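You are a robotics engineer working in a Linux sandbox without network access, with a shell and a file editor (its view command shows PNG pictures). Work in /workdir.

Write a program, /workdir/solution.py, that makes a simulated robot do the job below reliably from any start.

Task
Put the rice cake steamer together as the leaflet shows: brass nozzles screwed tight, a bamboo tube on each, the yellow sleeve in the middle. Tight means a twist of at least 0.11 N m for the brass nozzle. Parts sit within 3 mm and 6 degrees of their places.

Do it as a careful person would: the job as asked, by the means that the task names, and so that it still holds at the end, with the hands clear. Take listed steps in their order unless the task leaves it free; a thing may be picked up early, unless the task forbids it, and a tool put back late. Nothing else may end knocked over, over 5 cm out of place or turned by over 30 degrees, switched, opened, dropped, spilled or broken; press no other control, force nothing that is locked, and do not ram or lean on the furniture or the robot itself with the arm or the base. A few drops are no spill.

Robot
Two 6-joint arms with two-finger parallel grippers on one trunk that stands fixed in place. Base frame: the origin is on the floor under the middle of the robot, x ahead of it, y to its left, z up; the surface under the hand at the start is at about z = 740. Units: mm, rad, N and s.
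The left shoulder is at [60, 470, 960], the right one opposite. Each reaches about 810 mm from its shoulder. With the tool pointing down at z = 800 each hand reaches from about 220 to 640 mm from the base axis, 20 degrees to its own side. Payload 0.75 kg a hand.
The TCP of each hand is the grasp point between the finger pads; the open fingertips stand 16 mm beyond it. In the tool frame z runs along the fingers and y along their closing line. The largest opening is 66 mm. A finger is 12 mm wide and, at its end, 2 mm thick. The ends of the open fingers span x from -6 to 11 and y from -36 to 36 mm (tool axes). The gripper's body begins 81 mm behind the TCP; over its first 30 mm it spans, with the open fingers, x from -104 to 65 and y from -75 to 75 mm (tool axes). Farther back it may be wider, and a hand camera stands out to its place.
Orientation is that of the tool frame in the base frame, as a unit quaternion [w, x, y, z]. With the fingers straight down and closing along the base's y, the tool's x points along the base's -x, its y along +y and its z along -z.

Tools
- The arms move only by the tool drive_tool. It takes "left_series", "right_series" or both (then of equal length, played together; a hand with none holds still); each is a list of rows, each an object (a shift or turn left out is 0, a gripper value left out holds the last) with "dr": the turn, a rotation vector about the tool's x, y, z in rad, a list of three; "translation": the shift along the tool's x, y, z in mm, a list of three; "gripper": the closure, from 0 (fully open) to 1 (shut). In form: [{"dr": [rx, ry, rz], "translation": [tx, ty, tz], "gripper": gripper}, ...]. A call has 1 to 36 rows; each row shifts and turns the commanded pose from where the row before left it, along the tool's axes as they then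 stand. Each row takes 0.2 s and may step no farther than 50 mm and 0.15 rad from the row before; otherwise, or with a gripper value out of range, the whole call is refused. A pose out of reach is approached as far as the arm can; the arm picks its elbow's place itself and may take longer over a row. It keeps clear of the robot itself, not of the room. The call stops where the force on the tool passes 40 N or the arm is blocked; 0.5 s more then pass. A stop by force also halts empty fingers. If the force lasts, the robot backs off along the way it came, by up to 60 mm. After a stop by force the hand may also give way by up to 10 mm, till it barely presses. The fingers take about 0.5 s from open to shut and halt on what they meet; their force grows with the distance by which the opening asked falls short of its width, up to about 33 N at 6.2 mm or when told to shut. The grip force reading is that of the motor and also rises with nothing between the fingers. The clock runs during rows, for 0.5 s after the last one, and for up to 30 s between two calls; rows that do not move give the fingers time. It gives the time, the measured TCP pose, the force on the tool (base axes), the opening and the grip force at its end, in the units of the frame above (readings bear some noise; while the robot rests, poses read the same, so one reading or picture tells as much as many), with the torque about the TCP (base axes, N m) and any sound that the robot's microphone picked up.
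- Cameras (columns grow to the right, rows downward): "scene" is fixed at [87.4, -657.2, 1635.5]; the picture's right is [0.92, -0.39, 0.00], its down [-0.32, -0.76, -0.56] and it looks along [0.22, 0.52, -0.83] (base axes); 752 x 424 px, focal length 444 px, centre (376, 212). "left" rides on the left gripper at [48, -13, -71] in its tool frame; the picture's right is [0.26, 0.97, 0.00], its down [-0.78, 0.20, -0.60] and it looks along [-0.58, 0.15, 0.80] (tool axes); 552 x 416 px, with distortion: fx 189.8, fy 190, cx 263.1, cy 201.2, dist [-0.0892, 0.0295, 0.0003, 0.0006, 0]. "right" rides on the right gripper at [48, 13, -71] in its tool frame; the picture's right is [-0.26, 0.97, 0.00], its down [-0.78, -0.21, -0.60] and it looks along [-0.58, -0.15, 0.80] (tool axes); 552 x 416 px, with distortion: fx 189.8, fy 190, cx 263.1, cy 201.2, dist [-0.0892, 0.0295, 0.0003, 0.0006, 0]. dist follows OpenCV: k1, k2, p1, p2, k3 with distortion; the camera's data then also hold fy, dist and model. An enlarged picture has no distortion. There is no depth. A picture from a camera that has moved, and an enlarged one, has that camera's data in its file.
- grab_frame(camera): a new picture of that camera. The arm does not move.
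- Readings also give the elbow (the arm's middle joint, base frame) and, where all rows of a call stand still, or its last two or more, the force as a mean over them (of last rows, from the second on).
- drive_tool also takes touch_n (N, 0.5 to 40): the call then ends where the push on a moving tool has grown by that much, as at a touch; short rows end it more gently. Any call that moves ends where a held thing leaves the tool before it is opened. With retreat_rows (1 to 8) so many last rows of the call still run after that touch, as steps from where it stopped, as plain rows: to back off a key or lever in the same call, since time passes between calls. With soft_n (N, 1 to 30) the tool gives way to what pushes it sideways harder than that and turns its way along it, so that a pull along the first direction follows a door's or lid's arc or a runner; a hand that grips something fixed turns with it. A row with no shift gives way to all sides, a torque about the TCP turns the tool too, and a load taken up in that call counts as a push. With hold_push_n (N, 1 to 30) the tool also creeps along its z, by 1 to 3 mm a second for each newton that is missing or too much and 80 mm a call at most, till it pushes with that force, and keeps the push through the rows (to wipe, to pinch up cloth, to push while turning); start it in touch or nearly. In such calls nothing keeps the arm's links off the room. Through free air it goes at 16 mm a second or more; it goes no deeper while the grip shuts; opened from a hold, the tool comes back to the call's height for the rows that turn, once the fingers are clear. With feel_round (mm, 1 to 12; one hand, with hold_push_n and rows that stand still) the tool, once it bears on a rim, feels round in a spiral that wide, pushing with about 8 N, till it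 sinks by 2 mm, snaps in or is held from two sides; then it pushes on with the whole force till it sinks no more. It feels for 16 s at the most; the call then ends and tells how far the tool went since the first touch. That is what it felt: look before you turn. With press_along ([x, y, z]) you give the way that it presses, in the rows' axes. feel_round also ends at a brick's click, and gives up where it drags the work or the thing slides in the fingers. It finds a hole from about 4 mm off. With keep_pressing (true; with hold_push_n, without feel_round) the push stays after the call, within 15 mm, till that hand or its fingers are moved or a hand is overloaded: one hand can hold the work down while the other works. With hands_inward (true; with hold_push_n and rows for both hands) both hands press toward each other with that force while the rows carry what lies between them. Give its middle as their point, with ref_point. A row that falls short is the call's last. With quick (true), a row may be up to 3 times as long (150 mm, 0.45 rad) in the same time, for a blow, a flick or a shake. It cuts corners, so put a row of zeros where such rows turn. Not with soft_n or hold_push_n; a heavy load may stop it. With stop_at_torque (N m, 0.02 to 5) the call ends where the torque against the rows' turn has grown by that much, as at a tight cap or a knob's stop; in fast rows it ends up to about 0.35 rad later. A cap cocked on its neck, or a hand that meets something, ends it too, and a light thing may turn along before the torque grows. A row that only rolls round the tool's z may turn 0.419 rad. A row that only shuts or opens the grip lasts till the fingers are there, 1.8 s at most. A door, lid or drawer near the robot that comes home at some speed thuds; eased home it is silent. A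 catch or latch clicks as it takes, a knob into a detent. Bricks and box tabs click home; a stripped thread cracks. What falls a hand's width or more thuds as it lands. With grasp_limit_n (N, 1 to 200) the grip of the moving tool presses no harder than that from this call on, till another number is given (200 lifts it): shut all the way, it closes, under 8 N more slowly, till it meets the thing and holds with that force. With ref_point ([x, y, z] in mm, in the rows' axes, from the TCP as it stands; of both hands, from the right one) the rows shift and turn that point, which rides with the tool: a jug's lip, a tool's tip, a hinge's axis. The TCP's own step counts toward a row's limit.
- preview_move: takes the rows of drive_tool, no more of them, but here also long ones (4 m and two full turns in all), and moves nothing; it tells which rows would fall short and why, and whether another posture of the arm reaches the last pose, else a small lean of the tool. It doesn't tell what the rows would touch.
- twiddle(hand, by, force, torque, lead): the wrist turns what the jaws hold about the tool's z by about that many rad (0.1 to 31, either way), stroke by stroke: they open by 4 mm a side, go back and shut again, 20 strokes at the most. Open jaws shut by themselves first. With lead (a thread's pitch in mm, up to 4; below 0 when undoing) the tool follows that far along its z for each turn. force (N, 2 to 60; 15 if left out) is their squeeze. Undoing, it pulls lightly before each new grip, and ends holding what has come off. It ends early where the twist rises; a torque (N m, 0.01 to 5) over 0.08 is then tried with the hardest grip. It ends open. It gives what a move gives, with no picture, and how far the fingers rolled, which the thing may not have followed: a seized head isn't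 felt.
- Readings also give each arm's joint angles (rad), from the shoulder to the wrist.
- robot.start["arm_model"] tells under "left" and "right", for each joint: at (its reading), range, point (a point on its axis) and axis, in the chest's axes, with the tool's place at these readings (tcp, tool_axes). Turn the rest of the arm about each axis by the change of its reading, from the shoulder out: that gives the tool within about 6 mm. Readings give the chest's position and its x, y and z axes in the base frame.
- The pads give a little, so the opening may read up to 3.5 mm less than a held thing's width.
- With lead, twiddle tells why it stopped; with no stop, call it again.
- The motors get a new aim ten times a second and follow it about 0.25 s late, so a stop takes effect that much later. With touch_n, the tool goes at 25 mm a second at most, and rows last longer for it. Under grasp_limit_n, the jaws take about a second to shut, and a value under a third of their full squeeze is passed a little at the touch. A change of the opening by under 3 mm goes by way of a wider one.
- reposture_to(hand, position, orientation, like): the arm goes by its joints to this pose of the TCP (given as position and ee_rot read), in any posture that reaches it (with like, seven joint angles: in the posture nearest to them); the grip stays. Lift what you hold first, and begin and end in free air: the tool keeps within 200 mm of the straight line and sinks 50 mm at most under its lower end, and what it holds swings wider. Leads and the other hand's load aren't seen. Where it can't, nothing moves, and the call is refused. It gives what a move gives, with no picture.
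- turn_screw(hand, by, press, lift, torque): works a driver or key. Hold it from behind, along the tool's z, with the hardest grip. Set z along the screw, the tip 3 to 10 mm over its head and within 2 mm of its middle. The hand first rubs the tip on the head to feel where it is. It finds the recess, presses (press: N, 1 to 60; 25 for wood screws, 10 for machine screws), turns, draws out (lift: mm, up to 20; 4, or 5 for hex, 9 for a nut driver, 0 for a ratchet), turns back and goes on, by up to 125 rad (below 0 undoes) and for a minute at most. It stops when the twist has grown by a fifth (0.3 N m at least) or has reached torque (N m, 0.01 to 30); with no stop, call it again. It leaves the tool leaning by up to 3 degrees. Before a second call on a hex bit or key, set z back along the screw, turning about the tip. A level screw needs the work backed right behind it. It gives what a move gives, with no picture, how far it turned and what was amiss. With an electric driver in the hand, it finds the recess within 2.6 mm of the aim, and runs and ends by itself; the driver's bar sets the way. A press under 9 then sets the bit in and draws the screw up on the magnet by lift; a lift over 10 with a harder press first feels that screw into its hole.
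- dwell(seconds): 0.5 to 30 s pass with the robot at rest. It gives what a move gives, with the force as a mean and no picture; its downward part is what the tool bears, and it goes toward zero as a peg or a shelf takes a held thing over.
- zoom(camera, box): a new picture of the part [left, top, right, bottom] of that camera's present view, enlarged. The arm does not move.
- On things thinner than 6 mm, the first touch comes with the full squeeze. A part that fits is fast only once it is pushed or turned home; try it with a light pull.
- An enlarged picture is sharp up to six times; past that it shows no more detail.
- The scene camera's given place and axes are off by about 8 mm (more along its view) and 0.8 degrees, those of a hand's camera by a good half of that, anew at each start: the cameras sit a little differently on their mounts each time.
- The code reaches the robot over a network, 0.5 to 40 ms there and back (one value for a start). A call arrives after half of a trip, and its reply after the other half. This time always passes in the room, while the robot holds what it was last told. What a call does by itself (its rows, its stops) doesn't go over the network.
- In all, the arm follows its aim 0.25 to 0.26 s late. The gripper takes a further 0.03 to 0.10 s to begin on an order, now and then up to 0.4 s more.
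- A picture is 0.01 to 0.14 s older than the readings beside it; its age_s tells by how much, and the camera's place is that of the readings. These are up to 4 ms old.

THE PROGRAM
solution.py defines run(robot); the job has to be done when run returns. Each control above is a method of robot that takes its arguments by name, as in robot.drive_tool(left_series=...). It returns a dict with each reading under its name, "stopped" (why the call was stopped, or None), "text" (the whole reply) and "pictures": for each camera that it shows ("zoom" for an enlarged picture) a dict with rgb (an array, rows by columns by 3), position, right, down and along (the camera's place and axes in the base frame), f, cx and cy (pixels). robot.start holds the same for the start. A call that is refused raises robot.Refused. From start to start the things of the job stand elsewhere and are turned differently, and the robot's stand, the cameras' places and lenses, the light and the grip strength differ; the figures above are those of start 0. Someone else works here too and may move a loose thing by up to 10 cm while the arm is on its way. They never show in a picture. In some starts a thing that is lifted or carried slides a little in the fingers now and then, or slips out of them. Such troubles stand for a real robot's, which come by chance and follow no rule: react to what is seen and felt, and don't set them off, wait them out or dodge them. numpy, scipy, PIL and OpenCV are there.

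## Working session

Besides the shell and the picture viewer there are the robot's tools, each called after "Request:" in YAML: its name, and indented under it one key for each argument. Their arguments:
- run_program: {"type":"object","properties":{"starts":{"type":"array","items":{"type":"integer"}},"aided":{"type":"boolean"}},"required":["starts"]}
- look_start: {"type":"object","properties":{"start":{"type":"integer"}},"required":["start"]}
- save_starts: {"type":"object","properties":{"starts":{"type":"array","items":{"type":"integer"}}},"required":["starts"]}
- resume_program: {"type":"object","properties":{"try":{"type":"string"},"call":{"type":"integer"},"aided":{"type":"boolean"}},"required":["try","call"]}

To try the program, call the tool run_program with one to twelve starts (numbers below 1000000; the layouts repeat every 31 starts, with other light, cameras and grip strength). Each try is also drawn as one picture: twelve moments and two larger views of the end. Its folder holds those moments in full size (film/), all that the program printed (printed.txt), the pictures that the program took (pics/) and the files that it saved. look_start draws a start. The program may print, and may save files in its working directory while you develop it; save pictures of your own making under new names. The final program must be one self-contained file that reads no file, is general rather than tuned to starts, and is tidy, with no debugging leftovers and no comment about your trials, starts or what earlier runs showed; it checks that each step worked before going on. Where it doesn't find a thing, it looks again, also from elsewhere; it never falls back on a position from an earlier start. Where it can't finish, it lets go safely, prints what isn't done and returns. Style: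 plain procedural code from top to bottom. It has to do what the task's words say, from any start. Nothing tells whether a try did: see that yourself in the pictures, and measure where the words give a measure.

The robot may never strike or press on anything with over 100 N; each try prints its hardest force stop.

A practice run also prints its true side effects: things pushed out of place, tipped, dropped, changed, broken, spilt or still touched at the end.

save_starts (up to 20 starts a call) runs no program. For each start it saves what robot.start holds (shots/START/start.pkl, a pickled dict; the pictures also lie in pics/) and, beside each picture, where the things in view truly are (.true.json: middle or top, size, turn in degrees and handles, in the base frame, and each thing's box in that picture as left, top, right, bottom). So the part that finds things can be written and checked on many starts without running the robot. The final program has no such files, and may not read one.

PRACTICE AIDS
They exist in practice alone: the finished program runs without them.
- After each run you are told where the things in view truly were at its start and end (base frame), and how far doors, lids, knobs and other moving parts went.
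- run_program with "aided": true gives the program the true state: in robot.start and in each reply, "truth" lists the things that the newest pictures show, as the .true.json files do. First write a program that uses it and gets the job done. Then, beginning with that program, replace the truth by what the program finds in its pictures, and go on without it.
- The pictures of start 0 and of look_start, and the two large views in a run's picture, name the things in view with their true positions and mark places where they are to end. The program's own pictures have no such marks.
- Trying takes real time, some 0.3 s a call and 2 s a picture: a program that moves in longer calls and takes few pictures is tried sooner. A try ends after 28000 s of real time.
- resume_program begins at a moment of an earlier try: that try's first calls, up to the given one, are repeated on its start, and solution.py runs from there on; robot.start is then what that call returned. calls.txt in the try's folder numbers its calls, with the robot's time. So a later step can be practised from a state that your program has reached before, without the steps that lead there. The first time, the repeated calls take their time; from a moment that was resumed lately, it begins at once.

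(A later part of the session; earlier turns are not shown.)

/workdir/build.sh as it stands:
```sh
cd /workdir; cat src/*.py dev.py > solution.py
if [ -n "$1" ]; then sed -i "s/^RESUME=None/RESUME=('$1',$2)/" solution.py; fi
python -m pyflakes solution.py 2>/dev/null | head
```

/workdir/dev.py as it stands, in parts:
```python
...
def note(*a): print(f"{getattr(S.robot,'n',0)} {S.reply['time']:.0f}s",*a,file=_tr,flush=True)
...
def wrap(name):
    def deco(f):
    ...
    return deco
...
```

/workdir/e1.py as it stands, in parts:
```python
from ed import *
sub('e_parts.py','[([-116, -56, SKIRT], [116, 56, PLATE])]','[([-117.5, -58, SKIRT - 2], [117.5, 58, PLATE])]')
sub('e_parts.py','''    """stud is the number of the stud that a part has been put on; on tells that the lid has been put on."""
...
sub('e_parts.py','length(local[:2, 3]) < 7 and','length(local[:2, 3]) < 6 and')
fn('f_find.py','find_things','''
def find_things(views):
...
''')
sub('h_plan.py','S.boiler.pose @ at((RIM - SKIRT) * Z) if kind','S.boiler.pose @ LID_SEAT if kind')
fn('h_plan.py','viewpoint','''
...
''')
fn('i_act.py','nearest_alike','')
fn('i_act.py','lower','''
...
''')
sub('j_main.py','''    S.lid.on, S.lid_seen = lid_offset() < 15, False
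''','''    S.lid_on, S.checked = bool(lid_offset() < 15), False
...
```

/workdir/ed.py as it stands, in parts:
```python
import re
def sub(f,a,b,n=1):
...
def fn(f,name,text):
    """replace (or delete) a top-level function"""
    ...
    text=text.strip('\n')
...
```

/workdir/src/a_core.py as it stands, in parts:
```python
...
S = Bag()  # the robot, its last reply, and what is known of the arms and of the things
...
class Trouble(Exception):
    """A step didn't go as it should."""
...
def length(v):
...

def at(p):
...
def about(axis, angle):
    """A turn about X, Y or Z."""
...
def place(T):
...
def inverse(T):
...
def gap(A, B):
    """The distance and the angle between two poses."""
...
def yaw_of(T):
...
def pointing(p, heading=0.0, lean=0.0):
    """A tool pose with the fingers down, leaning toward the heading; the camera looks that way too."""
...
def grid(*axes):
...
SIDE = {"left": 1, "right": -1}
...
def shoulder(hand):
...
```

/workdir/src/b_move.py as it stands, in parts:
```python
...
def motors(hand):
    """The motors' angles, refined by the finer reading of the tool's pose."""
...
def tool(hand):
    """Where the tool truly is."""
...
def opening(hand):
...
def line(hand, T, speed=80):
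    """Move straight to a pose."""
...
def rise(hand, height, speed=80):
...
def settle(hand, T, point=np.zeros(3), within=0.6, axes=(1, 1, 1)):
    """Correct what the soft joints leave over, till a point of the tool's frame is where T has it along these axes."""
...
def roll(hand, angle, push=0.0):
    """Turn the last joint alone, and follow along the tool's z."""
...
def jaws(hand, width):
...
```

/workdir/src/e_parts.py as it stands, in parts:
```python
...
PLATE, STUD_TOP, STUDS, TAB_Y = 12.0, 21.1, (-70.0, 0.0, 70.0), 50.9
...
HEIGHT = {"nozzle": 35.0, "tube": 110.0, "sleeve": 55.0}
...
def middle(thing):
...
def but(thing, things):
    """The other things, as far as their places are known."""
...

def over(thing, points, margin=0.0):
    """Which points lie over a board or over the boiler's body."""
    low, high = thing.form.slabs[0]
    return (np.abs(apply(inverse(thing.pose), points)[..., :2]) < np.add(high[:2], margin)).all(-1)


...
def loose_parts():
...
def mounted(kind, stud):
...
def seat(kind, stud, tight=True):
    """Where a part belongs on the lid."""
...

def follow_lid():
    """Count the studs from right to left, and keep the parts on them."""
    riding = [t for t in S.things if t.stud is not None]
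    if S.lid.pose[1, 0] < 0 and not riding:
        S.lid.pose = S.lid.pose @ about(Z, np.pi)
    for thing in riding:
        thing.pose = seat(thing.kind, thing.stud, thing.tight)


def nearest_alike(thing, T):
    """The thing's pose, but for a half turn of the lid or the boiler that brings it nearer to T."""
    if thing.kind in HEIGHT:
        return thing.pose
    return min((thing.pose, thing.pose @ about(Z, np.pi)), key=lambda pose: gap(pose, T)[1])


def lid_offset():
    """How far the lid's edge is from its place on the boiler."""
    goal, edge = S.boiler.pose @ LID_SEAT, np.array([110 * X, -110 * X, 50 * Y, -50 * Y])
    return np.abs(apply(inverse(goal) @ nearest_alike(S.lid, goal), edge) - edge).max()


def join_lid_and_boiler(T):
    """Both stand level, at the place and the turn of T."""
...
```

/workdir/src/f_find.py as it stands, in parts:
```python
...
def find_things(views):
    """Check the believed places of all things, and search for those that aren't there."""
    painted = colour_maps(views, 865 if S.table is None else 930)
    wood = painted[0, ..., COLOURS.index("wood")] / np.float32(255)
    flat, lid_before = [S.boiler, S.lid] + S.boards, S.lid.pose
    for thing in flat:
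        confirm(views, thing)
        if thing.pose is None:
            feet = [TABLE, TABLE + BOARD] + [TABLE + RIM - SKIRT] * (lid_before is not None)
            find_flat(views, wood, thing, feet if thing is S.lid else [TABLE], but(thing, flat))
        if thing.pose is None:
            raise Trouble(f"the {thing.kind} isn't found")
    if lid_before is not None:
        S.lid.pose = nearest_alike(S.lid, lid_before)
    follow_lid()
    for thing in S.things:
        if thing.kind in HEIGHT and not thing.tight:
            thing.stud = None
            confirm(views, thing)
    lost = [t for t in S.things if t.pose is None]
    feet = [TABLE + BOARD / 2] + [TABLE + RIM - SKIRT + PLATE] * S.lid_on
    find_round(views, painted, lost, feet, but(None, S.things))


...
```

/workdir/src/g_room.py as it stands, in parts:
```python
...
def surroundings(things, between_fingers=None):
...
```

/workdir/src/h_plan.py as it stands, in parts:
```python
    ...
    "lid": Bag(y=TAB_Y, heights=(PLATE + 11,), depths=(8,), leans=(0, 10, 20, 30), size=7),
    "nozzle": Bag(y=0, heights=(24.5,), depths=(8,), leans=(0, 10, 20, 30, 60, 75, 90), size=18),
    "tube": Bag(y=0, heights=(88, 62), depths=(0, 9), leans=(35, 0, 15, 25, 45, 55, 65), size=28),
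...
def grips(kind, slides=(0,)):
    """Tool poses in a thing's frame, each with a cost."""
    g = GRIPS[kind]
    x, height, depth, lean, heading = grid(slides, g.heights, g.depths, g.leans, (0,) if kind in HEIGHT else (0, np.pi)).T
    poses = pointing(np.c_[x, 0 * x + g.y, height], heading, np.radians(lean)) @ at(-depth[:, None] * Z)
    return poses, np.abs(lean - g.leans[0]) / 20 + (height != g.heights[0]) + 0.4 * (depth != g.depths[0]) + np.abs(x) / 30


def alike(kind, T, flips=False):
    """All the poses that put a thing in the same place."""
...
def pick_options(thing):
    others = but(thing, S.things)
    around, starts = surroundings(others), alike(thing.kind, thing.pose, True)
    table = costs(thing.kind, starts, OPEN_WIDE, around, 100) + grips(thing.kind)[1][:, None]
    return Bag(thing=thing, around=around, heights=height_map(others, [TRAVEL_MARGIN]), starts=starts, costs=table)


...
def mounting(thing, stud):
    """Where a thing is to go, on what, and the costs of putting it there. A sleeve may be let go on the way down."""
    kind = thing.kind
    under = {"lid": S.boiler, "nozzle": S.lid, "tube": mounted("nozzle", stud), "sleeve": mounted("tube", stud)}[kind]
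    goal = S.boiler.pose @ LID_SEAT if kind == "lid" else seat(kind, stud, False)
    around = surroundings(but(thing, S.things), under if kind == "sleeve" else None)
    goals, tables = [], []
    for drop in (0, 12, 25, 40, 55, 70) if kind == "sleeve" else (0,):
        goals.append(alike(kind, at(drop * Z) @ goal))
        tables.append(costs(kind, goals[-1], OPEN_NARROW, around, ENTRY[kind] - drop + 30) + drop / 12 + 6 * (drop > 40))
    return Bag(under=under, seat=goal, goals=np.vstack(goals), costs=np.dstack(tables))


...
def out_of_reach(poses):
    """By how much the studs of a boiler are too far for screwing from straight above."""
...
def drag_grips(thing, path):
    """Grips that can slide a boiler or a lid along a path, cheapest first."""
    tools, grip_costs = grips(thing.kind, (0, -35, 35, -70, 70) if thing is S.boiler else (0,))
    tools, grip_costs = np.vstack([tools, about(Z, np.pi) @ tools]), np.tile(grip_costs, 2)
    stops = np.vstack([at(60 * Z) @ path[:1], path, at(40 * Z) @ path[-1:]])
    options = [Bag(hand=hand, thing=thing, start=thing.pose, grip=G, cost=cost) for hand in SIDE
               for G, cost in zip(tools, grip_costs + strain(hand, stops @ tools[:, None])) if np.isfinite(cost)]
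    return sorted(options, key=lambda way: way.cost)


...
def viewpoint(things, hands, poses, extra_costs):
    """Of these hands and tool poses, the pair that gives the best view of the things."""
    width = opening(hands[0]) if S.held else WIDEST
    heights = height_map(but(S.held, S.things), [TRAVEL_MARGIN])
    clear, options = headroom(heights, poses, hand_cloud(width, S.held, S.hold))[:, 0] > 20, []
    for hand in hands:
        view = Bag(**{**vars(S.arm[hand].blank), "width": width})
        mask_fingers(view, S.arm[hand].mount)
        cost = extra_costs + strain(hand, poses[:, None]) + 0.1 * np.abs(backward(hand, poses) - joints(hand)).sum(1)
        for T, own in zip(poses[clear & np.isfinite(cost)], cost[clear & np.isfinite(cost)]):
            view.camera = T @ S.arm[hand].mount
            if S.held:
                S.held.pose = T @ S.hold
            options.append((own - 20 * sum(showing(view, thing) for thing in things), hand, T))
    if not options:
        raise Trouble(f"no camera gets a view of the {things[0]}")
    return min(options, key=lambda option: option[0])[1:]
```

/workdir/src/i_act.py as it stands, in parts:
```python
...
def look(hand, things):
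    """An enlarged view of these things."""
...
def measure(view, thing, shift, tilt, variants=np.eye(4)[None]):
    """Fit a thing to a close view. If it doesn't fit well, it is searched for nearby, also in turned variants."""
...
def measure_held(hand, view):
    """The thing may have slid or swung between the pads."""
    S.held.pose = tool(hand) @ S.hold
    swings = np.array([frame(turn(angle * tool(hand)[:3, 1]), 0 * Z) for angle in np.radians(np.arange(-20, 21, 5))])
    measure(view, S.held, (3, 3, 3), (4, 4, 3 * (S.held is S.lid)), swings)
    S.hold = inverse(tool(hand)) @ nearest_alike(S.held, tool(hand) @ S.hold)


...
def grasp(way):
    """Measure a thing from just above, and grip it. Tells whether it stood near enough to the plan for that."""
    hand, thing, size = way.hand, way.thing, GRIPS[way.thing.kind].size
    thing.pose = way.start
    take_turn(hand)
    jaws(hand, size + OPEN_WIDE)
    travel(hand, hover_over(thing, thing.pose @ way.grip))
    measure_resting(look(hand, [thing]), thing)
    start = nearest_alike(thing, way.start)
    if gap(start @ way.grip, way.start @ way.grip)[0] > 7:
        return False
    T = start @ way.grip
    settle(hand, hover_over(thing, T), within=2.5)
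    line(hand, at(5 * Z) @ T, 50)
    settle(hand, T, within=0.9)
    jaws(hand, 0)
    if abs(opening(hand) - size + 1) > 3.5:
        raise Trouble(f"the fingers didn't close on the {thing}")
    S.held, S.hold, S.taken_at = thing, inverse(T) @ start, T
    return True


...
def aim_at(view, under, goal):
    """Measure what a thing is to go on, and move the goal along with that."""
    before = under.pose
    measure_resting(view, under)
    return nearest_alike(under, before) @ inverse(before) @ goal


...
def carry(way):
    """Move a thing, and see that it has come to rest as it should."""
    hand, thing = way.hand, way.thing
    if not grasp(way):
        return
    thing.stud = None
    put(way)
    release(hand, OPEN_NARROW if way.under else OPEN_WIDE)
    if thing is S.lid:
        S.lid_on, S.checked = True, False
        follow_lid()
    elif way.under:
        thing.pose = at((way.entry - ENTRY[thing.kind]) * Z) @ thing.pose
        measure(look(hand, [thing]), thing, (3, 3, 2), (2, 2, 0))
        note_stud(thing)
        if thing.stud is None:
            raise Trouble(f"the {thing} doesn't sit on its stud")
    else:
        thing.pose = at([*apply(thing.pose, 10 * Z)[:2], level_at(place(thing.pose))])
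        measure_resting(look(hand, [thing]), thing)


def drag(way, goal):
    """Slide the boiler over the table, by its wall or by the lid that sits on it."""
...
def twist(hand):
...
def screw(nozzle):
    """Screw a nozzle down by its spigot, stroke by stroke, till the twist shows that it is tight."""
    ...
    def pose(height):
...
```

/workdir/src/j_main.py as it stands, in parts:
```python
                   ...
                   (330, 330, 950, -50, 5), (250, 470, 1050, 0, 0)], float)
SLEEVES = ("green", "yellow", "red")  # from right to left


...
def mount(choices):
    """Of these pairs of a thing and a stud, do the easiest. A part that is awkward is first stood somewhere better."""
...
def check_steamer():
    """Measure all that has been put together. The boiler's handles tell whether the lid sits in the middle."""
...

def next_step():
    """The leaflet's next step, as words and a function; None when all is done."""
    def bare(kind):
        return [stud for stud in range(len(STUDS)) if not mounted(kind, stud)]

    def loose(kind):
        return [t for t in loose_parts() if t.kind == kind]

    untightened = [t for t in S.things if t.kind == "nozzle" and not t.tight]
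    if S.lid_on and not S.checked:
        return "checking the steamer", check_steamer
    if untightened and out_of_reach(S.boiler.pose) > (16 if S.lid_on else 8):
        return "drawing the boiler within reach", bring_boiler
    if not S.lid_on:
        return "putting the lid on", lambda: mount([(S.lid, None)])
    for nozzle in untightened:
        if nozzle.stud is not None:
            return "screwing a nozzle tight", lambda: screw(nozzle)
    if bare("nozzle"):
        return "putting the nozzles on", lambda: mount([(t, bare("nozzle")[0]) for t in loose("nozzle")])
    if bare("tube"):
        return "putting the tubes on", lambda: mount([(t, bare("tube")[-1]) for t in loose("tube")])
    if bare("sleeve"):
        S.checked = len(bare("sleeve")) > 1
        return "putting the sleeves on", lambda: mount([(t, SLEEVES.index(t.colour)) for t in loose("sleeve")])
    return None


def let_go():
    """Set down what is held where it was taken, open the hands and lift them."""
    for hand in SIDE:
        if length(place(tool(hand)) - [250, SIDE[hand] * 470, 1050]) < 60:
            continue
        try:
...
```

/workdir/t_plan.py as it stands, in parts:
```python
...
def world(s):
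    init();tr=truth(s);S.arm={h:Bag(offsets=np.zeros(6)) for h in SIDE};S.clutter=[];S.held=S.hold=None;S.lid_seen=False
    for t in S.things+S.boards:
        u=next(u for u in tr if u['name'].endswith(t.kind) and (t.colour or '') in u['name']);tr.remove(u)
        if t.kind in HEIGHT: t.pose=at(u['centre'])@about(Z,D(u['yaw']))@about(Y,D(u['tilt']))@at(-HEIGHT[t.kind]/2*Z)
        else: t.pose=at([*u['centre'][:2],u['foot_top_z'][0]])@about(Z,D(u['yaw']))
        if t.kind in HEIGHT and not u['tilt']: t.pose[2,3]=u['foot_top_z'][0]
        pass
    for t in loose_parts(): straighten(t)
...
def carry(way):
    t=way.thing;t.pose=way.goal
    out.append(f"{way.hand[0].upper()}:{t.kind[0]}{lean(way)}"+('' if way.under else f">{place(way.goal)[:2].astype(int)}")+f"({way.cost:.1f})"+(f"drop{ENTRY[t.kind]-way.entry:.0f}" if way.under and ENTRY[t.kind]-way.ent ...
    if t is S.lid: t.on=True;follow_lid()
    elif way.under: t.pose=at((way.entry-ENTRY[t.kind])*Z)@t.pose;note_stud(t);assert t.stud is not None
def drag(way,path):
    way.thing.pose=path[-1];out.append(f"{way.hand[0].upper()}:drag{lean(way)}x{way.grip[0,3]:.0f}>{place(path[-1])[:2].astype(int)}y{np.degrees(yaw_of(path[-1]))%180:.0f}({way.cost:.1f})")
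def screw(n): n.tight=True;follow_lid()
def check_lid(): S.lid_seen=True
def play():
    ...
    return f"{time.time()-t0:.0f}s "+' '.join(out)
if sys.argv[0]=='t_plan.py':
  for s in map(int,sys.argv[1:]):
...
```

```bash
cd /workdir; cat > e2.py <<'E'
from ed import *
fn('e_parts.py','follow_lid','''
def follow_lid():
    for thing in S.things:
        if thing.stud is not None:
            thing.pose = seat(thing.kind, thing.stud, thing.tight)
''')
fn('e_parts.py','nearest_alike','''
def lid_like(T):
    """The lid's pose, or that with a half turn if it is nearer to T."""
    return min((S.lid.pose, S.lid.pose @ about(Z, np.pi)), key=lambda pose: gap(pose, T)[1])
''')
sub('e_parts.py','nearest_alike(S.lid, goal)','lid_like(goal)')
sub('f_find.py','nearest_alike(S.lid, lid_before)','lid_like(lid_before)')
sub('i_act.py','nearest_alike(S.held, tool(hand) @ S.hold)','S.held.pose')
sub('i_act.py','''    start = nearest_alike(thing, way.start)
    if gap(start @ way.grip, way.start @ way.grip)[0] > 7:
        return False
    T = start @ way.grip
''','''    T = thing.pose @ way.grip
    if gap(T, way.start @ way.grip)[0] > 7:
        return False
''')
sub('i_act.py','inverse(T) @ start, T','inverse(T) @ thing.pose, T')
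sub('i_act.py','nearest_alike(under, before) @ inverse(before) @ goal','under.pose @ inverse(before) @ goal')
sub('i_act.py','''            raise Trouble(f"the {thing} doesn't sit on its stud")
''','''            raise Trouble(f"the {thing} doesn't sit on its stud")
        S.checked = bool(loose_parts())
''')
sub('h_plan.py','''    x, height, depth, lean, heading = grid(slides, g.heights, g.depths, g.leans, (0,) if kind in HEIGHT else (0, np.pi)).T
    poses = pointing(np.c_[x, 0 * x + g.y, height], heading, np.radians(lean)) @ at(-depth[:, None] * Z)
''','''    sides, headings = ((0,), (0,)) if kind in HEIGHT else ((g.y, -g.y), (0, np.pi))
    x, y, height, depth, lean, heading = grid(slides, sides, g.heights, g.depths, g.leans, headings).T
    poses = pointing(np.c_[x, y, height], heading, np.radians(lean)) @ at(-depth[:, None] * Z)
''')
sub('h_plan.py','''    tools, grip_costs = np.vstack([tools, about(Z, np.pi) @ tools]), np.tile(grip_costs, 2)
''','')
sub('h_plan.py','''    around, starts = surroundings(others), alike(thing.kind, thing.pose, True)
''','''    around = surroundings(others)
    starts = alike(thing.kind, thing.pose, True) if thing.kind in HEIGHT else thing.pose[None]
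''')
sub('h_plan.py','Bag(y=0, ','Bag(',3)
sub('h_plan.py','''    others = but(thing, S.things)
    around = surroundings(others)
''','''    others = beside(thing)
    around = surroundings(others)
''')
sub('h_plan.py','around = surroundings(but(thing, S.things), under if','around = surroundings(beside(thing), under if')
sub('e_parts.py','''def over(thing''','''def beside(thing):
    """The things that stay where they are when this one is carried."""
    return [t for t in but(thing, S.things) if thing is not S.lid or t.stud is None]


def over(thing''')
fn('j_main.py','next_step','''
def bare(kind):
    """The studs that lack a part of this kind, from right to left."""
    return sorted((stud for stud in range(len(STUDS)) if not mounted(kind, stud)), key=lambda stud: seat(kind, stud)[1, 3])


def stud_for(part):
    """The leaflet shows the red sleeve on the left, the yellow one in the middle, the green one on the right."""
    if part.colour == "yellow":
        return 1
    studs = [stud for stud in bare(part.kind) if stud != 1 or part.kind != "sleeve"]
    return studs[0] if part.colour in ("brass", "green") else studs[-1]


def next_step():
    """The leaflet's next step, as words and a function; None when all is done."""
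    untightened = [t for t in S.things if t.kind == "nozzle" and not t.tight]
    if S.lid_on and not S.checked:
        return "checking the steamer", check_steamer
    if untightened and out_of_reach(S.boiler.pose) > (16 if S.lid_on else 8):
        return "drawing the boiler within reach", bring_boiler
    if not S.lid_on:
        return "putting the lid on", lambda: mount([(S.lid, None)])
    for nozzle in untightened:
        if nozzle.stud is not None:
            return "screwing a nozzle tight", lambda: screw(nozzle)
    for kind in HEIGHT:
        if bare(kind):
            return f"putting the {kind}s on", lambda: mount([(t, stud_for(t)) for t in loose_parts() if t.kind == kind])
    return None
''')
sub('j_main.py','''SLEEVES = ("green", "yellow", "red")  # from right to left
''','')
E
python e2.py
python - <<'E'
s=open('t_plan.py').read()
s=s.replace("S.lid_seen=False","S.checked=False").replace("t.on=True;follow_lid()","S.lid_on=True;join_lid_and_boiler(t.pose)").replace("def check_lid(): S.lid_seen=True","def check_steamer(): S.checked=True").replace("def drag(way,path):\n","def drag(way,goal):\n    path=[goal]\n")
open('t_plan.py','w').write(s)
E
cat > x_twist.py <<'E'

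def disc_test(nz):
    hand = min(SIDE, key=lambda hand: length(place(nz.pose) - shoulder(hand)))
    def tr():
        S.robot.grab_frame(camera=hand)
        c=[u for u in S.robot.truth if u['name'].endswith('nozzle')];u=min(c,key=lambda u:length(middle(nz)-u['centre']))
        l=[u for u in S.robot.truth if u['name'].endswith('lid')]
        return u['yaw'],l and l[0]['yaw']
    roll(hand, SIDE[hand] * motors(hand)[5])
    jaws(hand,56)
    T=pointing(place(nz.pose)+19*Z,yaw_of(tool(hand))+np.pi)
    line(hand,at(5*Z)@T,40);settle(hand,T,within=0.5)
    fr=[]
    for a in (0.03,)*5+(-0.03,)*6: roll(hand,a);fr.append(twist(hand))
    note('free',np.round(fr,2),tr())
    jaws(hand,0);note('disc',opening(hand),S.reply[hand+'_grasp_force'],tr())
    out=[]
    for k in range(16): roll(hand,-0.02 if k<8 else -0.07);out.append(f"{twist(hand):.2f}/{tr()[0]:.0f}")
    note('undo',*out);out=[]
    for k in range(48):
        roll(hand,0.025);y=tr();out.append(f"{twist(hand):.2f}/{y[0]:.0f}/{y[1]}".replace('.0 ',' '))
        if twist(hand)>0.36: break
    note('do',*out)
    jaws(hand,56);rise(hand,40)
    measure(look(hand, [nz]), nz, (3, 3, 2), (2, 2, 0));join_lid_and_boiler(at(place(nz.pose - seat("nozzle", nz.stud))) @ S.lid.pose)
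@wrap('screw')
def _(old,nz):
    old(nz)
    if sum(t.tight for t in S.things)==1: disc_test(nz)
E
cat par2.sh; sh par2.sh t_plan.py | cut -c1-230
```

```text
export OMP_NUM_THREADS=1 OPENBLAS_NUM_THREADS=1 OPENCV_FOR_THREADS_NUM=1
python $1 0 1 2 3 4 5 6 7 > a.txt 2>&1 & python $1 8 9 10 11 12 13 14 15 > b.txt 2>&1; wait; cat a.txt b.txt
0 10s R:t35>[ 465 -345](1.2) R:drag0x0>[352 -92]y40(0.0) L:l0(1.3) R:n10(0.7) L:n20(1.5) L:n20(1.5) R:t35(0.2) R:t35(0.1) R:t35(0.2) R:s50(1.1) R:s50(1.6) R:s40(3.6)
1 9s L:drag12x-2>[376  20]y80(0.6) L:l0(0.3) L:n10(0.9) L:n0(0.3) L:n10(2.8) R:t35(0.1) R:t35(0.3) R:s40>[ 435 -270](0.9) R:t65>[540 -60](10.6) R:t35(0.2) R:s50(1.0) R:s50(1.6) R:s60(4.8)
2 8s L:drag12x-2>[384  20]y90(0.6) L:l0(0.4) L:n20(1.1) L:n0(0.4) L:n0(0.3) R:t35(0.3) R:t35(0.2) R:t35(0.3) R:s50(1.0) R:s50(1.7) R:s60(3.4)
3 8s L:drag0x-0>[424  36]y90(0.0) L:l0(0.3) R:n10(0.6) L:n0(0.4) L:n30(1.7) L:t35(0.5) R:t35(0.2) R:t35(0.2) R:s50(1.1) R:s50(1.7) R:s60(5.9)
4 11s R:s40>[ 570 -270](2.7) R:t35>[ 465 -225](1.2) L:drag24x38>[424 -36]y100(2.4) L:l10(1.0) L:n30(3.1) L:n20(1.4) L:n0(1.1) R:t35(0.2) R:t35(0.2) R:t35(0.1) R:s40(1.1) R:s50(1.1) R:s50(1.6)
5 21s L:t35>[420 255](1.8) R:n20>[ 465 -195](3.4) L:drag24x-38>[400  28]y100(3.3) L:l0(0.4) R:n0(0.2) L:n0(0.5) L:n0(0.6) L:t35(0.1) L:t35(0.1) R:t35(0.2) R:s50(1.1) R:s50(1.7) R:s50(2.5)
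6 9s L:drag0x0>[384  36]y90(0.0) L:l0(0.4) L:n10(0.8) L:n0(0.3) L:n10(1.2) L:t35(0.1) R:t35(0.2) R:t35(0.2) R:s50(1.1) R:s40(4.3) R:s40>[555 -30](5.4) L:s40(3.1)
7 13s L:drag0x-35>[448 156]y90(2.0) L:l0(0.2) L:n0(0.3) L:n0(0.3) L:n0(0.3) L:t35(0.3) L:t35(0.4) R:t35(0.5) R:s50(1.2) L:s50(1.5) L:s15(4.0)
8 16s R:t35>[ 390 -240](2.1) R:drag24x3>[392 -20]y120(1.2) L:l10(1.0) L:n30(1.9) L:n10(0.9) L:n20(1.4) R:t35(0.3) R:t35(0.4) R:t45(1.9) R:s40(1.1) R:s50(1.6) R:s50(2.1)
9 20s R:s28>[ 540 -195](3.7) L:n0>[390 315](2.4) R:drag24x38>[400  28]y110(4.7) L:l0(0.4) L:n20(1.4) L:n0(0.3) L:n0(0.3) R:t35(0.3) R:t35(0.2) R:t35(0.3) R:s50(1.0) R:s50(1.4) R:s50(2.2)
10 6s L:l20(1.5) R:n0(0.5) R:n20(1.3) L:n0(0.9) R:t35(0.3) R:t35(0.3) R:t35(0.3) R:s40(1.0) R:s50(1.3) R:s60(2.1)
11 7s R:drag12x-2>[400 -52]y110(0.6) L:l20(1.4) L:n30(3.3) L:n20(1.3) L:n0(0.3) R:t35(0.2) R:t35(0.2) R:t35(0.1) R:s50(1.1) R:s40(1.2) R:s50(2.6)
12 13s R:n0>[ 360 -225](1.0) R:drag12x2>[400 -28]y90(0.6) L:l0(0.9) R:n0(0.2) L:n10(1.1) L:n10(1.4) L:t35(0.1) R:t35(0.1) R:t35(0.1) R:s50(1.6) R:s50(1.7) R:s40(1.7)
13 11s L:t45>[570   0](2.8) R:n10>[ 450 -375](3.9) R:drag0x0>[400 -28]y80(0.5) L:l0(0.3) R:n0(0.2) L:n10(0.8) L:n0(0.3) R:t35(0.2) R:t35(0.2) R:t45(1.4) R:s50(1.0) R:s50(1.7) R:s50(6.1)
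14 22s L:n0>[330 315](1.8) L:drag0x-0>[400  84]y50(0.0) L:l0(0.2) L:n0(0.3) L:n0(0.4) L:n10(0.6) L:t35(0.5) R:t35(0.4) L:t35(0.7) R:s50(1.0) R:s40>[ 405 -120](5.0) L:s40(3.0) R:s40>[ 375 -150](7.7) L:s60(5.4)
15 9s R:n0>[ 525 -210](1.1) R:drag12x-2>[376 -28]y90(1.7) L:l0(0.3) R:n0(0.1) L:n10(0.8) L:n0(0.3) R:t35(0.1) R:t35(0.2) R:t35(0.2) R:s50(1.0) R:s50(1.5) R:s50(3.3)
```

```bash
cd /workdir; sh build.sh; cat x_twist.py >> solution.py; free -m
```

```text
               total        used        free      shared  buff/cache   available
Mem:            3984         322        3602          13         277        3662
Swap:              0           0           0
```

Request:
run_program:
  starts: [10,0,1,4,5,6,8,9]
  aided: true

```text
start 10: the program ran to its end; ended at 2091 s after 1603 calls; force stops 0; side effects: none; picture: runs/023_start10/film.png
truly, at the start (base frame, mm): steamer boiler middle [441.0, -40.0, 772.0], turned -86.0 degrees; steamer lid middle [432.0, 296.0, 764.0], turned -100.0 degrees; bamboo tube middle [302.0, -432.0, 795.0], turned 177.0 degrees; red rattan sleeve middle [262.0, -241.0, 777.0], turned 122.0 degrees; bamboo tube middle [451.0, -442.0, 795.0], turned 84.0 degrees; yellow rattan sleeve middle [423.0, -353.0, 777.0], turned -47.0 degrees; bamboo tube middle [356.0, -232.0, 805.0], turned 163.0 degrees; green rattan sleeve middle [282.0, -122.0, 767.0], turned 134.0 degrees; brass nozzle middle [328.0, 20.0, 757.0], turned 53.0 degrees; brass nozzle middle [303.0, 99.0, 757.0], turned 41.0 degrees; brass nozzle middle [314.0, 330.0, 767.0], turned 132.0 degrees; tube board middle [360.0, -305.0, 756.0], turned -90.0 degrees; steamer leaflet middle [689.0, 23.0, 873.0], turned -79.0 degrees; nozzle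 board middle [393.0, 303.0, 756.0], turned -100.0 degrees
truly, at the end (base frame, mm): steamer boiler middle [441.0, -39.0, 772.0], turned -87.0 degrees; steamer lid middle [442.0, -40.0, 811.0], turned -87.0 degrees; bamboo tube middle [353.0, -152.0, 759.0], turned -143.0 degrees; red rattan sleeve middle [262.0, -241.0, 777.0], turned 123.0 degrees; bamboo tube middle [441.0, -41.0, 875.0], turned 94.0 degrees; yellow rattan sleeve middle [440.0, -41.0, 848.0], turned 13.0 degrees; bamboo tube middle [439.0, 30.0, 875.0], turned -131.0 degrees; green rattan sleeve middle [445.0, -112.0, 848.0], turned 95.0 degrees; brass nozzle middle [445.0, -110.0, 826.0], turned 32.0 degrees; brass nozzle middle [442.0, -40.0, 826.0], turned 107.0 degrees; brass nozzle middle [439.0, 30.0, 826.0], turned 111.0 degrees; tube board middle [360.0, -305.0, 756.0], turned -90.0 degrees; nozzle board middle [393.0, 303.0, 756.0], turned -100.0 degrees
While putting the sleeves on: the right arm fell short. Looking again.
While putting the sleeves on: the right arm fell short. Looking again.
While putting the sleeves on: the right arm fell short. Looking again.
While putting the sleeves on: the right arm fell short. Looking again.
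While putting the sleeves on: the right arm fell short. Looking again.
While putting the sleeves on: the right arm fell short. Looking again.
While putting the sleeves on: the right arm fell short. Looking again.
While putting the tubes on: the brass nozzle isn't seen where it should be. Looking again.
While checking the steamer: the boiler isn't seen where it should be. Looking again.
While putting the tubes on: the brass nozzle isn't seen where it should be. Looking again.
Not done: putting the tubes on, and what follows it in the leaflet.
time 2091 cpu 137 MB 249

start 0: the program ran to its end; ended at 1653 s after 1469 calls; force stops 0; side effects: none; picture: runs/023_start0/film.png
truly, at the start (base frame, mm): steamer boiler middle [482.0, -120.0, 772.0], turned -92.0 degrees; steamer lid middle [468.0, 167.0, 764.0], turned -91.0 degrees; bamboo tube middle [584.0, -67.0, 795.0], turned -109.0 degrees; red rattan sleeve middle [263.0, -498.0, 767.0], turned 151.0 degrees; bamboo tube middle [255.0, -321.0, 795.0], turned 163.0 degrees; yellow rattan sleeve middle [347.0, -390.0, 777.0], turned 43.0 degrees; bamboo tube middle [352.0, -229.0, 795.0], turned 83.0 degrees; green rattan sleeve middle [360.0, -456.0, 777.0], turned -171.0 degrees; brass nozzle middle [332.0, 350.0, 757.0], turned 132.0 degrees; brass nozzle middle [313.0, 54.0, 767.0], turned -86.0 degrees; brass nozzle middle [323.0, 243.0, 767.0], turned -180.0 degrees; nozzle board middle [428.0, 168.0, 756.0], turned -91.0 degrees; tube board middle [391.0, -428.0, 756.0], turned -86.0 degrees
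truly, at the end (base frame, mm): steamer boiler middle [376.0, -90.0, 772.0], turned -150.0 degrees; steamer lid middle [468.0, 167.0, 764.0], turned -91.0 degrees; bamboo tube middle [511.0, -281.0, 795.0], turned -168.0 degrees; red rattan sleeve middle [263.0, -498.0, 767.0], turned 151.0 degrees; bamboo tube middle [255.0, -321.0, 795.0], turned 163.0 degrees; yellow rattan sleeve middle [348.0, -390.0, 777.0], turned 43.0 degrees; bamboo tube middle [467.0, -370.0, 805.0], turned 53.0 degrees; green rattan sleeve middle [360.0, -456.0, 777.0], turned -171.0 degrees; brass nozzle middle [468.0, -476.0, 767.0], turned 123.0 degrees; brass nozzle middle [407.0, -386.0, 767.0], turned -135.0 degrees; brass nozzle middle [348.0, -279.0, 757.0], turned -40.0 degrees; tube board middle [391.0, -428.0, 756.0], turned -86.0 degrees
Not done: putting the lid on, and what follows it in the leaflet.
time 1653 cpu 77 MB 235

start 1: the program ran to its end; ended at 4717 s after 4213 calls; force stops 0; side effects: none; picture: runs/023_start1/film.png
truly, at the start (base frame, mm): steamer boiler middle [476.0, 26.0, 772.0], turned -8.0 degrees; steamer lid middle [504.0, 327.0, 764.0], turned -93.0 degrees; bamboo tube middle [591.0, -113.0, 795.0], turned -98.0 degrees; red rattan sleeve middle [439.0, -155.0, 777.0], turned -91.0 degrees; bamboo tube middle [388.0, -288.0, 805.0], turned 9.0 degrees; yellow rattan sleeve middle [527.0, -408.0, 767.0], turned 136.0 degrees; bamboo tube middle [501.0, -90.0, 754.0], turned -156.0 degrees; green rattan sleeve middle [329.0, -208.0, 767.0], turned 57.0 degrees; brass nozzle middle [309.0, 190.0, 757.0], turned -71.0 degrees; brass nozzle middle [331.0, 467.0, 763.0], turned -163.0 degrees; brass nozzle middle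 [313.0, 265.0, 757.0], turned -58.0 degrees; nozzle board middle [464.0, 329.0, 756.0], turned -93.0 degrees; tube board middle [460.0, -255.0, 756.0], turned -90.0 degrees; steamer leaflet middle [771.0, 2.0, 873.0], turned -102.0 degrees
truly, at the end (base frame, mm): steamer boiler middle [370.0, 17.0, 772.0], turned 79.0 degrees; steamer lid middle [371.0, 20.0, 816.0], turned -101.0 degrees; bamboo tube middle [573.0, 131.0, 795.0], turned 20.0 degrees; red rattan sleeve middle [495.0, -287.0, 777.0], turned -90.0 degrees; bamboo tube middle [388.0, -288.0, 805.0], turned 9.0 degrees; yellow rattan sleeve middle [527.0, -408.0, 767.0], turned 136.0 degrees; bamboo tube middle [501.0, -90.0, 754.0], turned -156.0 degrees; green rattan sleeve middle [329.0, -208.0, 767.0], turned 57.0 degrees; brass nozzle middle [357.0, -49.0, 827.0], turned -81.0 degrees; brass nozzle middle [331.0, 467.0, 763.0], turned -163.0 degrees; brass nozzle middle [371.0, 20.0, 830.0], turned -76.0 degrees; nozzle board middle [464.0, 329.0, 756.0], turned -93.0 degrees; tube board middle [460.0, -255.0, 756.0], turned -90.0 degrees
While putting the nozzles on: the bamboo tube doesn't go down into its place. Looking again.
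While putting the nozzles on: the bamboo tube doesn't go down into its place. Looking again.
While putting the nozzles on: the bamboo tube doesn't go down into its place. Looking again.
While putting the nozzles on: the bamboo tube doesn't go down into its place. Looking again.
While putting the nozzles on: the bamboo tube doesn't go down into its place. Looking again.
While putting the nozzles on: the boiler isn't found. Looking again.
While putting the lid on: the boiler isn't seen where it should be. Looking again.
While putting the lid on: the boiler isn't found. Looking again.
While putting the lid on: the boiler isn't seen where it should be. Looking again.
While putting the lid on: the lid isn't seen where it should be. Looking again.
Not done: putting the lid on, and what follows it in the leaflet.
time 4716 cpu 202 MB 249

start 4: the program ran to its end; ended at 1188 s after 971 calls; force stops 0; side effects: none; picture: runs/023_start4/film.png
truly, at the start (base frame, mm): steamer boiler middle [567.0, 34.0, 772.0], turned -179.0 degrees; steamer lid middle [547.0, 293.0, 764.0], turned -84.0 degrees; bamboo tube middle [676.0, -218.0, 795.0], turned 32.0 degrees; red rattan sleeve middle [442.0, -94.0, 767.0], turned 139.0 degrees; bamboo tube middle [480.0, -314.0, 805.0], turned -79.0 degrees; yellow rattan sleeve middle [379.0, -270.0, 767.0], turned 83.0 degrees; bamboo tube middle [463.0, -166.0, 795.0], turned 15.0 degrees; green rattan sleeve middle [493.0, -439.0, 767.0], turned 95.0 degrees; brass nozzle middle [398.0, 306.0, 767.0], turned -178.0 degrees; brass nozzle middle [401.0, 425.0, 764.0], turned 128.0 degrees; brass nozzle middle [378.0, 137.0, 762.0], turned -132.0 degrees; tube board middle [510.0, -305.0, 756.0], turned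 -90.0 degrees
truly, at the end (base frame, mm): steamer boiler middle [419.0, -34.0, 772.0], turned 100.0 degrees; steamer lid middle [419.0, -34.0, 811.0], turned -80.0 degrees; bamboo tube middle [406.0, 35.0, 875.0], turned 62.0 degrees; red rattan sleeve middle [406.0, 35.0, 848.0], turned 179.0 degrees; bamboo tube middle [430.0, -103.0, 875.0], turned -66.0 degrees; yellow rattan sleeve middle [417.0, -34.0, 848.0], turned 132.0 degrees; bamboo tube middle [418.0, -34.0, 875.0], turned 48.0 degrees; green rattan sleeve middle [429.0, -104.0, 848.0], turned 125.0 degrees; brass nozzle middle [430.0, -103.0, 826.0], turned 78.0 degrees; brass nozzle middle [419.0, -34.0, 826.0], turned 0.0 degrees; brass nozzle middle [407.0, 35.0, 826.0], turned -116.0 degrees; tube board middle [510.0, -305.0, 756.0], turned -90.0 degrees; nozzle board middle [508.0, 289.0, 756.0], turned -83.0 degrees
While putting the nozzles on: the brass nozzle isn't seen where it should be. Looking again.
The steamer is put together.
time 1188 cpu 73 MB 248

start 5: the program ran to its end; ended at 2076 s after 1564 calls; force stops 0; side effects: pb lid on the floor; picture: runs/023_start5/film.png
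truly, at the start (base frame, mm): steamer boiler middle [568.0, 14.0, 772.0], turned -88.0 degrees; steamer lid middle [516.0, 410.0, 764.0], turned -90.0 degrees; bamboo tube middle [450.0, 28.0, 795.0], turned 175.0 degrees; red rattan sleeve middle [435.0, -445.0, 759.0], turned 173.0 degrees; bamboo tube middle [325.0, -100.0, 795.0], turned -109.0 degrees; yellow rattan sleeve middle [337.0, -293.0, 767.0], turned 0.0 degrees; bamboo tube middle [371.0, -172.0, 805.0], turned -170.0 degrees; green rattan sleeve middle [453.0, -298.0, 777.0], turned 76.0 degrees; brass nozzle middle [313.0, 243.0, 762.0], turned 77.0 degrees; brass nozzle middle [347.0, 509.0, 757.0], turned -134.0 degrees; brass nozzle middle [392.0, 50.0, 757.0], turned 42.0 degrees; tube board middle [466.0, -273.0, 756.0], turned -89.0 degrees; nozzle board middle [471.0, 349.0, 756.0], turned -97.0 degrees
truly, at the end (base frame, mm): steamer boiler middle [372.0, 63.0, 772.0], turned -74.0 degrees; steamer lid middle [235.0, 447.0, 14.0], turned 94.0 degrees; bamboo tube middle [470.0, -191.0, 805.0], turned 105.0 degrees; red rattan sleeve middle [435.0, -445.0, 759.0], turned 173.0 degrees; bamboo tube middle [556.0, 139.0, 795.0], turned -7.0 degrees; yellow rattan sleeve middle [337.0, -293.0, 767.0], turned 0.0 degrees; bamboo tube middle [371.0, -172.0, 805.0], turned -170.0 degrees; green rattan sleeve middle [453.0, -298.0, 777.0], turned 76.0 degrees; brass nozzle middle [499.0, 242.0, 767.0], turned 106.0 degrees; brass nozzle middle [347.0, 509.0, 757.0], turned -134.0 degrees; brass nozzle middle [378.0, 330.0, 767.0], turned 71.0 degrees; nozzle board middle [471.0, 349.0, 756.0], turned -97.0 degrees; tube board middle [466.0, -273.0, 756.0], turned -89.0 degrees
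While putting the lid on: the lid doesn't go down into its place. Looking again.
While checking the steamer: the lid isn't seen where it should be. Looking again.
While checking the steamer: the lid isn't seen where it should be. Looking again.
While checking the steamer: the lid isn't seen where it should be. Looking again.
While putting the lid on: the lid isn't seen where it should be. Looking again.
While putting the lid on: the bamboo tube doesn't go down into its place. Looking again.
While putting the lid on: the lid isn't found. Looking again.
While putting the lid on: the lid isn't found. Looking again.
While putting the lid on: the lid isn't seen where it should be. Looking again.
While checking the steamer: the lid isn't seen where it should be. Looking again.
Not done: checking the steamer, and what follows it in the leaflet.
time 2076 cpu 168 MB 248

start 6: the program ran to its end; ended at 1304 s after 1072 calls; force stops 0; side effects: none; picture: runs/023_start6/film.png
truly, at the start (base frame, mm): steamer boiler middle [436.0, 77.0, 772.0], turned -85.0 degrees; steamer lid middle [383.0, 534.0, 761.0], turned 175.0 degrees; bamboo tube middle [535.0, -234.0, 795.0], turned -93.0 degrees; red rattan sleeve middle [492.0, -121.0, 777.0], turned -45.0 degrees; bamboo tube middle [273.0, -15.0, 795.0], turned 36.0 degrees; yellow rattan sleeve middle [576.0, -90.0, 767.0], turned 174.0 degrees; bamboo tube middle [452.0, -335.0, 795.0], turned -138.0 degrees; green rattan sleeve middle [395.0, -359.0, 767.0], turned -158.0 degrees; brass nozzle middle [301.0, 286.0, 767.0], turned -105.0 degrees; brass nozzle middle [275.0, 409.0, 757.0], turned -169.0 degrees; brass nozzle middle [288.0, 106.0, 757.0], turned 85.0 degrees; tube board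 middle [410.0, -205.0, 756.0], turned -90.0 degrees
truly, at the end (base frame, mm): steamer boiler middle [388.0, 34.0, 772.0], turned -90.0 degrees; steamer lid middle [387.0, 34.0, 811.0], turned 90.0 degrees; bamboo tube middle [387.0, 34.0, 875.0], turned -84.0 degrees; red rattan sleeve middle [387.0, 103.0, 848.0], turned -95.0 degrees; bamboo tube middle [387.0, 104.0, 875.0], turned 54.0 degrees; yellow rattan sleeve middle [386.0, 34.0, 848.0], turned 115.0 degrees; bamboo tube middle [387.0, -37.0, 875.0], turned -141.0 degrees; green rattan sleeve middle [386.0, -37.0, 848.0], turned -94.0 degrees; brass nozzle middle [387.0, 34.0, 826.0], turned -126.0 degrees; brass nozzle middle [388.0, 104.0, 826.0], turned 161.0 degrees; brass nozzle middle [387.0, -36.0, 826.0], turned 54.0 degrees; nozzle board middle [421.0, 385.0, 756.0], turned -93.0 degrees; red tea towel middle [452.0, -696.0, 762.0]; tube board middle [410.0, -205.0, 756.0], turned -90.0 degrees
While putting the nozzles on: the left arm was stopped. Looking again.
While putting the tubes on: the bamboo tube doesn't sit on its stud. Looking again.
The steamer is put together.
time 1304 cpu 88 MB 247

start 8: the program ran to its end; ended at 1965 s after 1482 calls; force stops 0; side effects: none; picture: runs/023_start8/film.png
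truly, at the start (base frame, mm): steamer boiler middle [504.0, -15.0, 772.0], turned -85.0 degrees; steamer lid middle [494.0, 313.0, 764.0], turned -81.0 degrees; bamboo tube middle [396.0, 28.0, 795.0], turned 25.0 degrees; red rattan sleeve middle [552.0, -231.0, 767.0], turned 141.0 degrees; bamboo tube middle [304.0, -342.0, 805.0], turned 53.0 degrees; yellow rattan sleeve middle [384.0, -383.0, 777.0], turned 135.0 degrees; bamboo tube middle [339.0, -505.0, 754.0], turned -180.0 degrees; green rattan sleeve middle [347.0, -143.0, 767.0], turned 45.0 degrees; brass nozzle middle [348.0, 259.0, 767.0], turned 105.0 degrees; brass nozzle middle [374.0, 166.0, 767.0], turned 42.0 degrees; brass nozzle middle [312.0, 318.0, 763.0], turned 179.0 degrees; tube board middle [397.0, -324.0, 756.0], turned -89.0 degrees; nozzle board middle [455.0, 307.0, 756.0], turned -81.0 degrees
truly, at the end (base frame, mm): steamer boiler middle [384.0, -17.0, 772.0], turned -62.0 degrees; steamer lid middle [383.0, -17.0, 811.0], turned -62.0 degrees; bamboo tube middle [350.0, 45.0, 875.0], turned 38.0 degrees; red rattan sleeve middle [351.0, 45.0, 848.0], turned -179.0 degrees; bamboo tube middle [383.0, -17.0, 875.0], turned 42.0 degrees; yellow rattan sleeve middle [382.0, -17.0, 848.0], turned -134.0 degrees; bamboo tube middle [416.0, -79.0, 875.0], turned -17.0 degrees; green rattan sleeve middle [416.0, -80.0, 848.0], turned 115.0 degrees; brass nozzle middle [383.0, -17.0, 826.0], turned 74.0 degrees; brass nozzle middle [416.0, -78.0, 826.0], turned 158.0 degrees; brass nozzle middle [351.0, 45.0, 826.0], turned -158.0 degrees; tube board middle [397.0, -324.0, 756.0], turned -89.0 degrees; nozzle board middle [455.0, 307.0, 756.0], turned -81.0 degrees
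While finding the things: the lid isn't found. Looking again.
While putting the tubes on: the bamboo tube doesn't sit on its stud. Looking again.
While putting the tubes on: the bamboo tube doesn't sit on its stud. Looking again.
While checking the steamer: the bamboo tube isn't seen where it should be. Looking again.
While checking the steamer: the bamboo tube isn't found. Looking again.
While checking the steamer: the yellow sleeve isn't found. Looking again.
While checking the steamer: the yellow sleeve isn't found. Looking again.
While checking the steamer: the yellow sleeve isn't found. Looking again.
While checking the steamer: the lid isn't found. Looking again.
While checking the steamer: the bamboo tube isn't found. Looking again.
Not done: checking the steamer, and what follows it in the leaflet.
time 1965 cpu 150 MB 246

start 9: the program ran to its end; ended at 1500 s after 1229 calls; force stops 0; side effects: none; picture: runs/023_start9/film.png
truly, at the start (base frame, mm): steamer boiler middle [571.0, 13.0, 772.0], turned -98.0 degrees; steamer lid middle [525.0, 339.0, 764.0], turned -91.0 degrees; bamboo tube middle [401.0, -326.0, 805.0], turned -19.0 degrees; red rattan sleeve middle [601.0, -278.0, 767.0], turned -54.0 degrees; bamboo tube middle [413.0, -158.0, 805.0], turned -169.0 degrees; yellow rattan sleeve middle [333.0, -102.0, 759.0], turned -151.0 degrees; bamboo tube middle [461.0, -242.0, 805.0], turned -4.0 degrees; green rattan sleeve middle [424.0, -99.0, 767.0], turned 77.0 degrees; brass nozzle middle [323.0, 376.0, 757.0], turned 81.0 degrees; brass nozzle middle [416.0, 157.0, 757.0], turned -31.0 degrees; brass nozzle middle [337.0, 228.0, 757.0], turned -5.0 degrees; tube board middle [460.0, -255.0, 756.0], turned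 -90.0 degrees; nozzle board middle [485.0, 339.0, 756.0], turned -91.0 degrees
truly, at the end (base frame, mm): steamer boiler middle [397.0, 20.0, 772.0], turned -69.0 degrees; steamer lid middle [397.0, 20.0, 811.0], turned -70.0 degrees; bamboo tube middle [421.0, -47.0, 875.0], turned -27.0 degrees; red rattan sleeve middle [371.0, 85.0, 848.0], turned -34.0 degrees; bamboo tube middle [372.0, 85.0, 875.0], turned -85.0 degrees; yellow rattan sleeve middle [396.0, 18.0, 848.0], turned 84.0 degrees; bamboo tube middle [397.0, 19.0, 875.0], turned -15.0 degrees; green rattan sleeve middle [421.0, -47.0, 848.0], turned 83.0 degrees; brass nozzle middle [373.0, 86.0, 826.0], turned 48.0 degrees; brass nozzle middle [397.0, 20.0, 826.0], turned -50.0 degrees; brass nozzle middle [422.0, -46.0, 826.0], turned -99.0 degrees; nozzle board middle [485.0, 339.0, 756.0], turned -91.0 degrees; tube board middle [460.0, -255.0, 756.0], turned -90.0 degrees
While putting the nozzles on: the brass nozzle isn't seen where it should be. Looking again.
While putting the tubes on: the bamboo tube doesn't sit on its stud. Looking again.
While putting the sleeves on: no hand gets at the yellow sleeve. Looking again.
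The steamer is put together.
time 1500 cpu 95 MB 247
```

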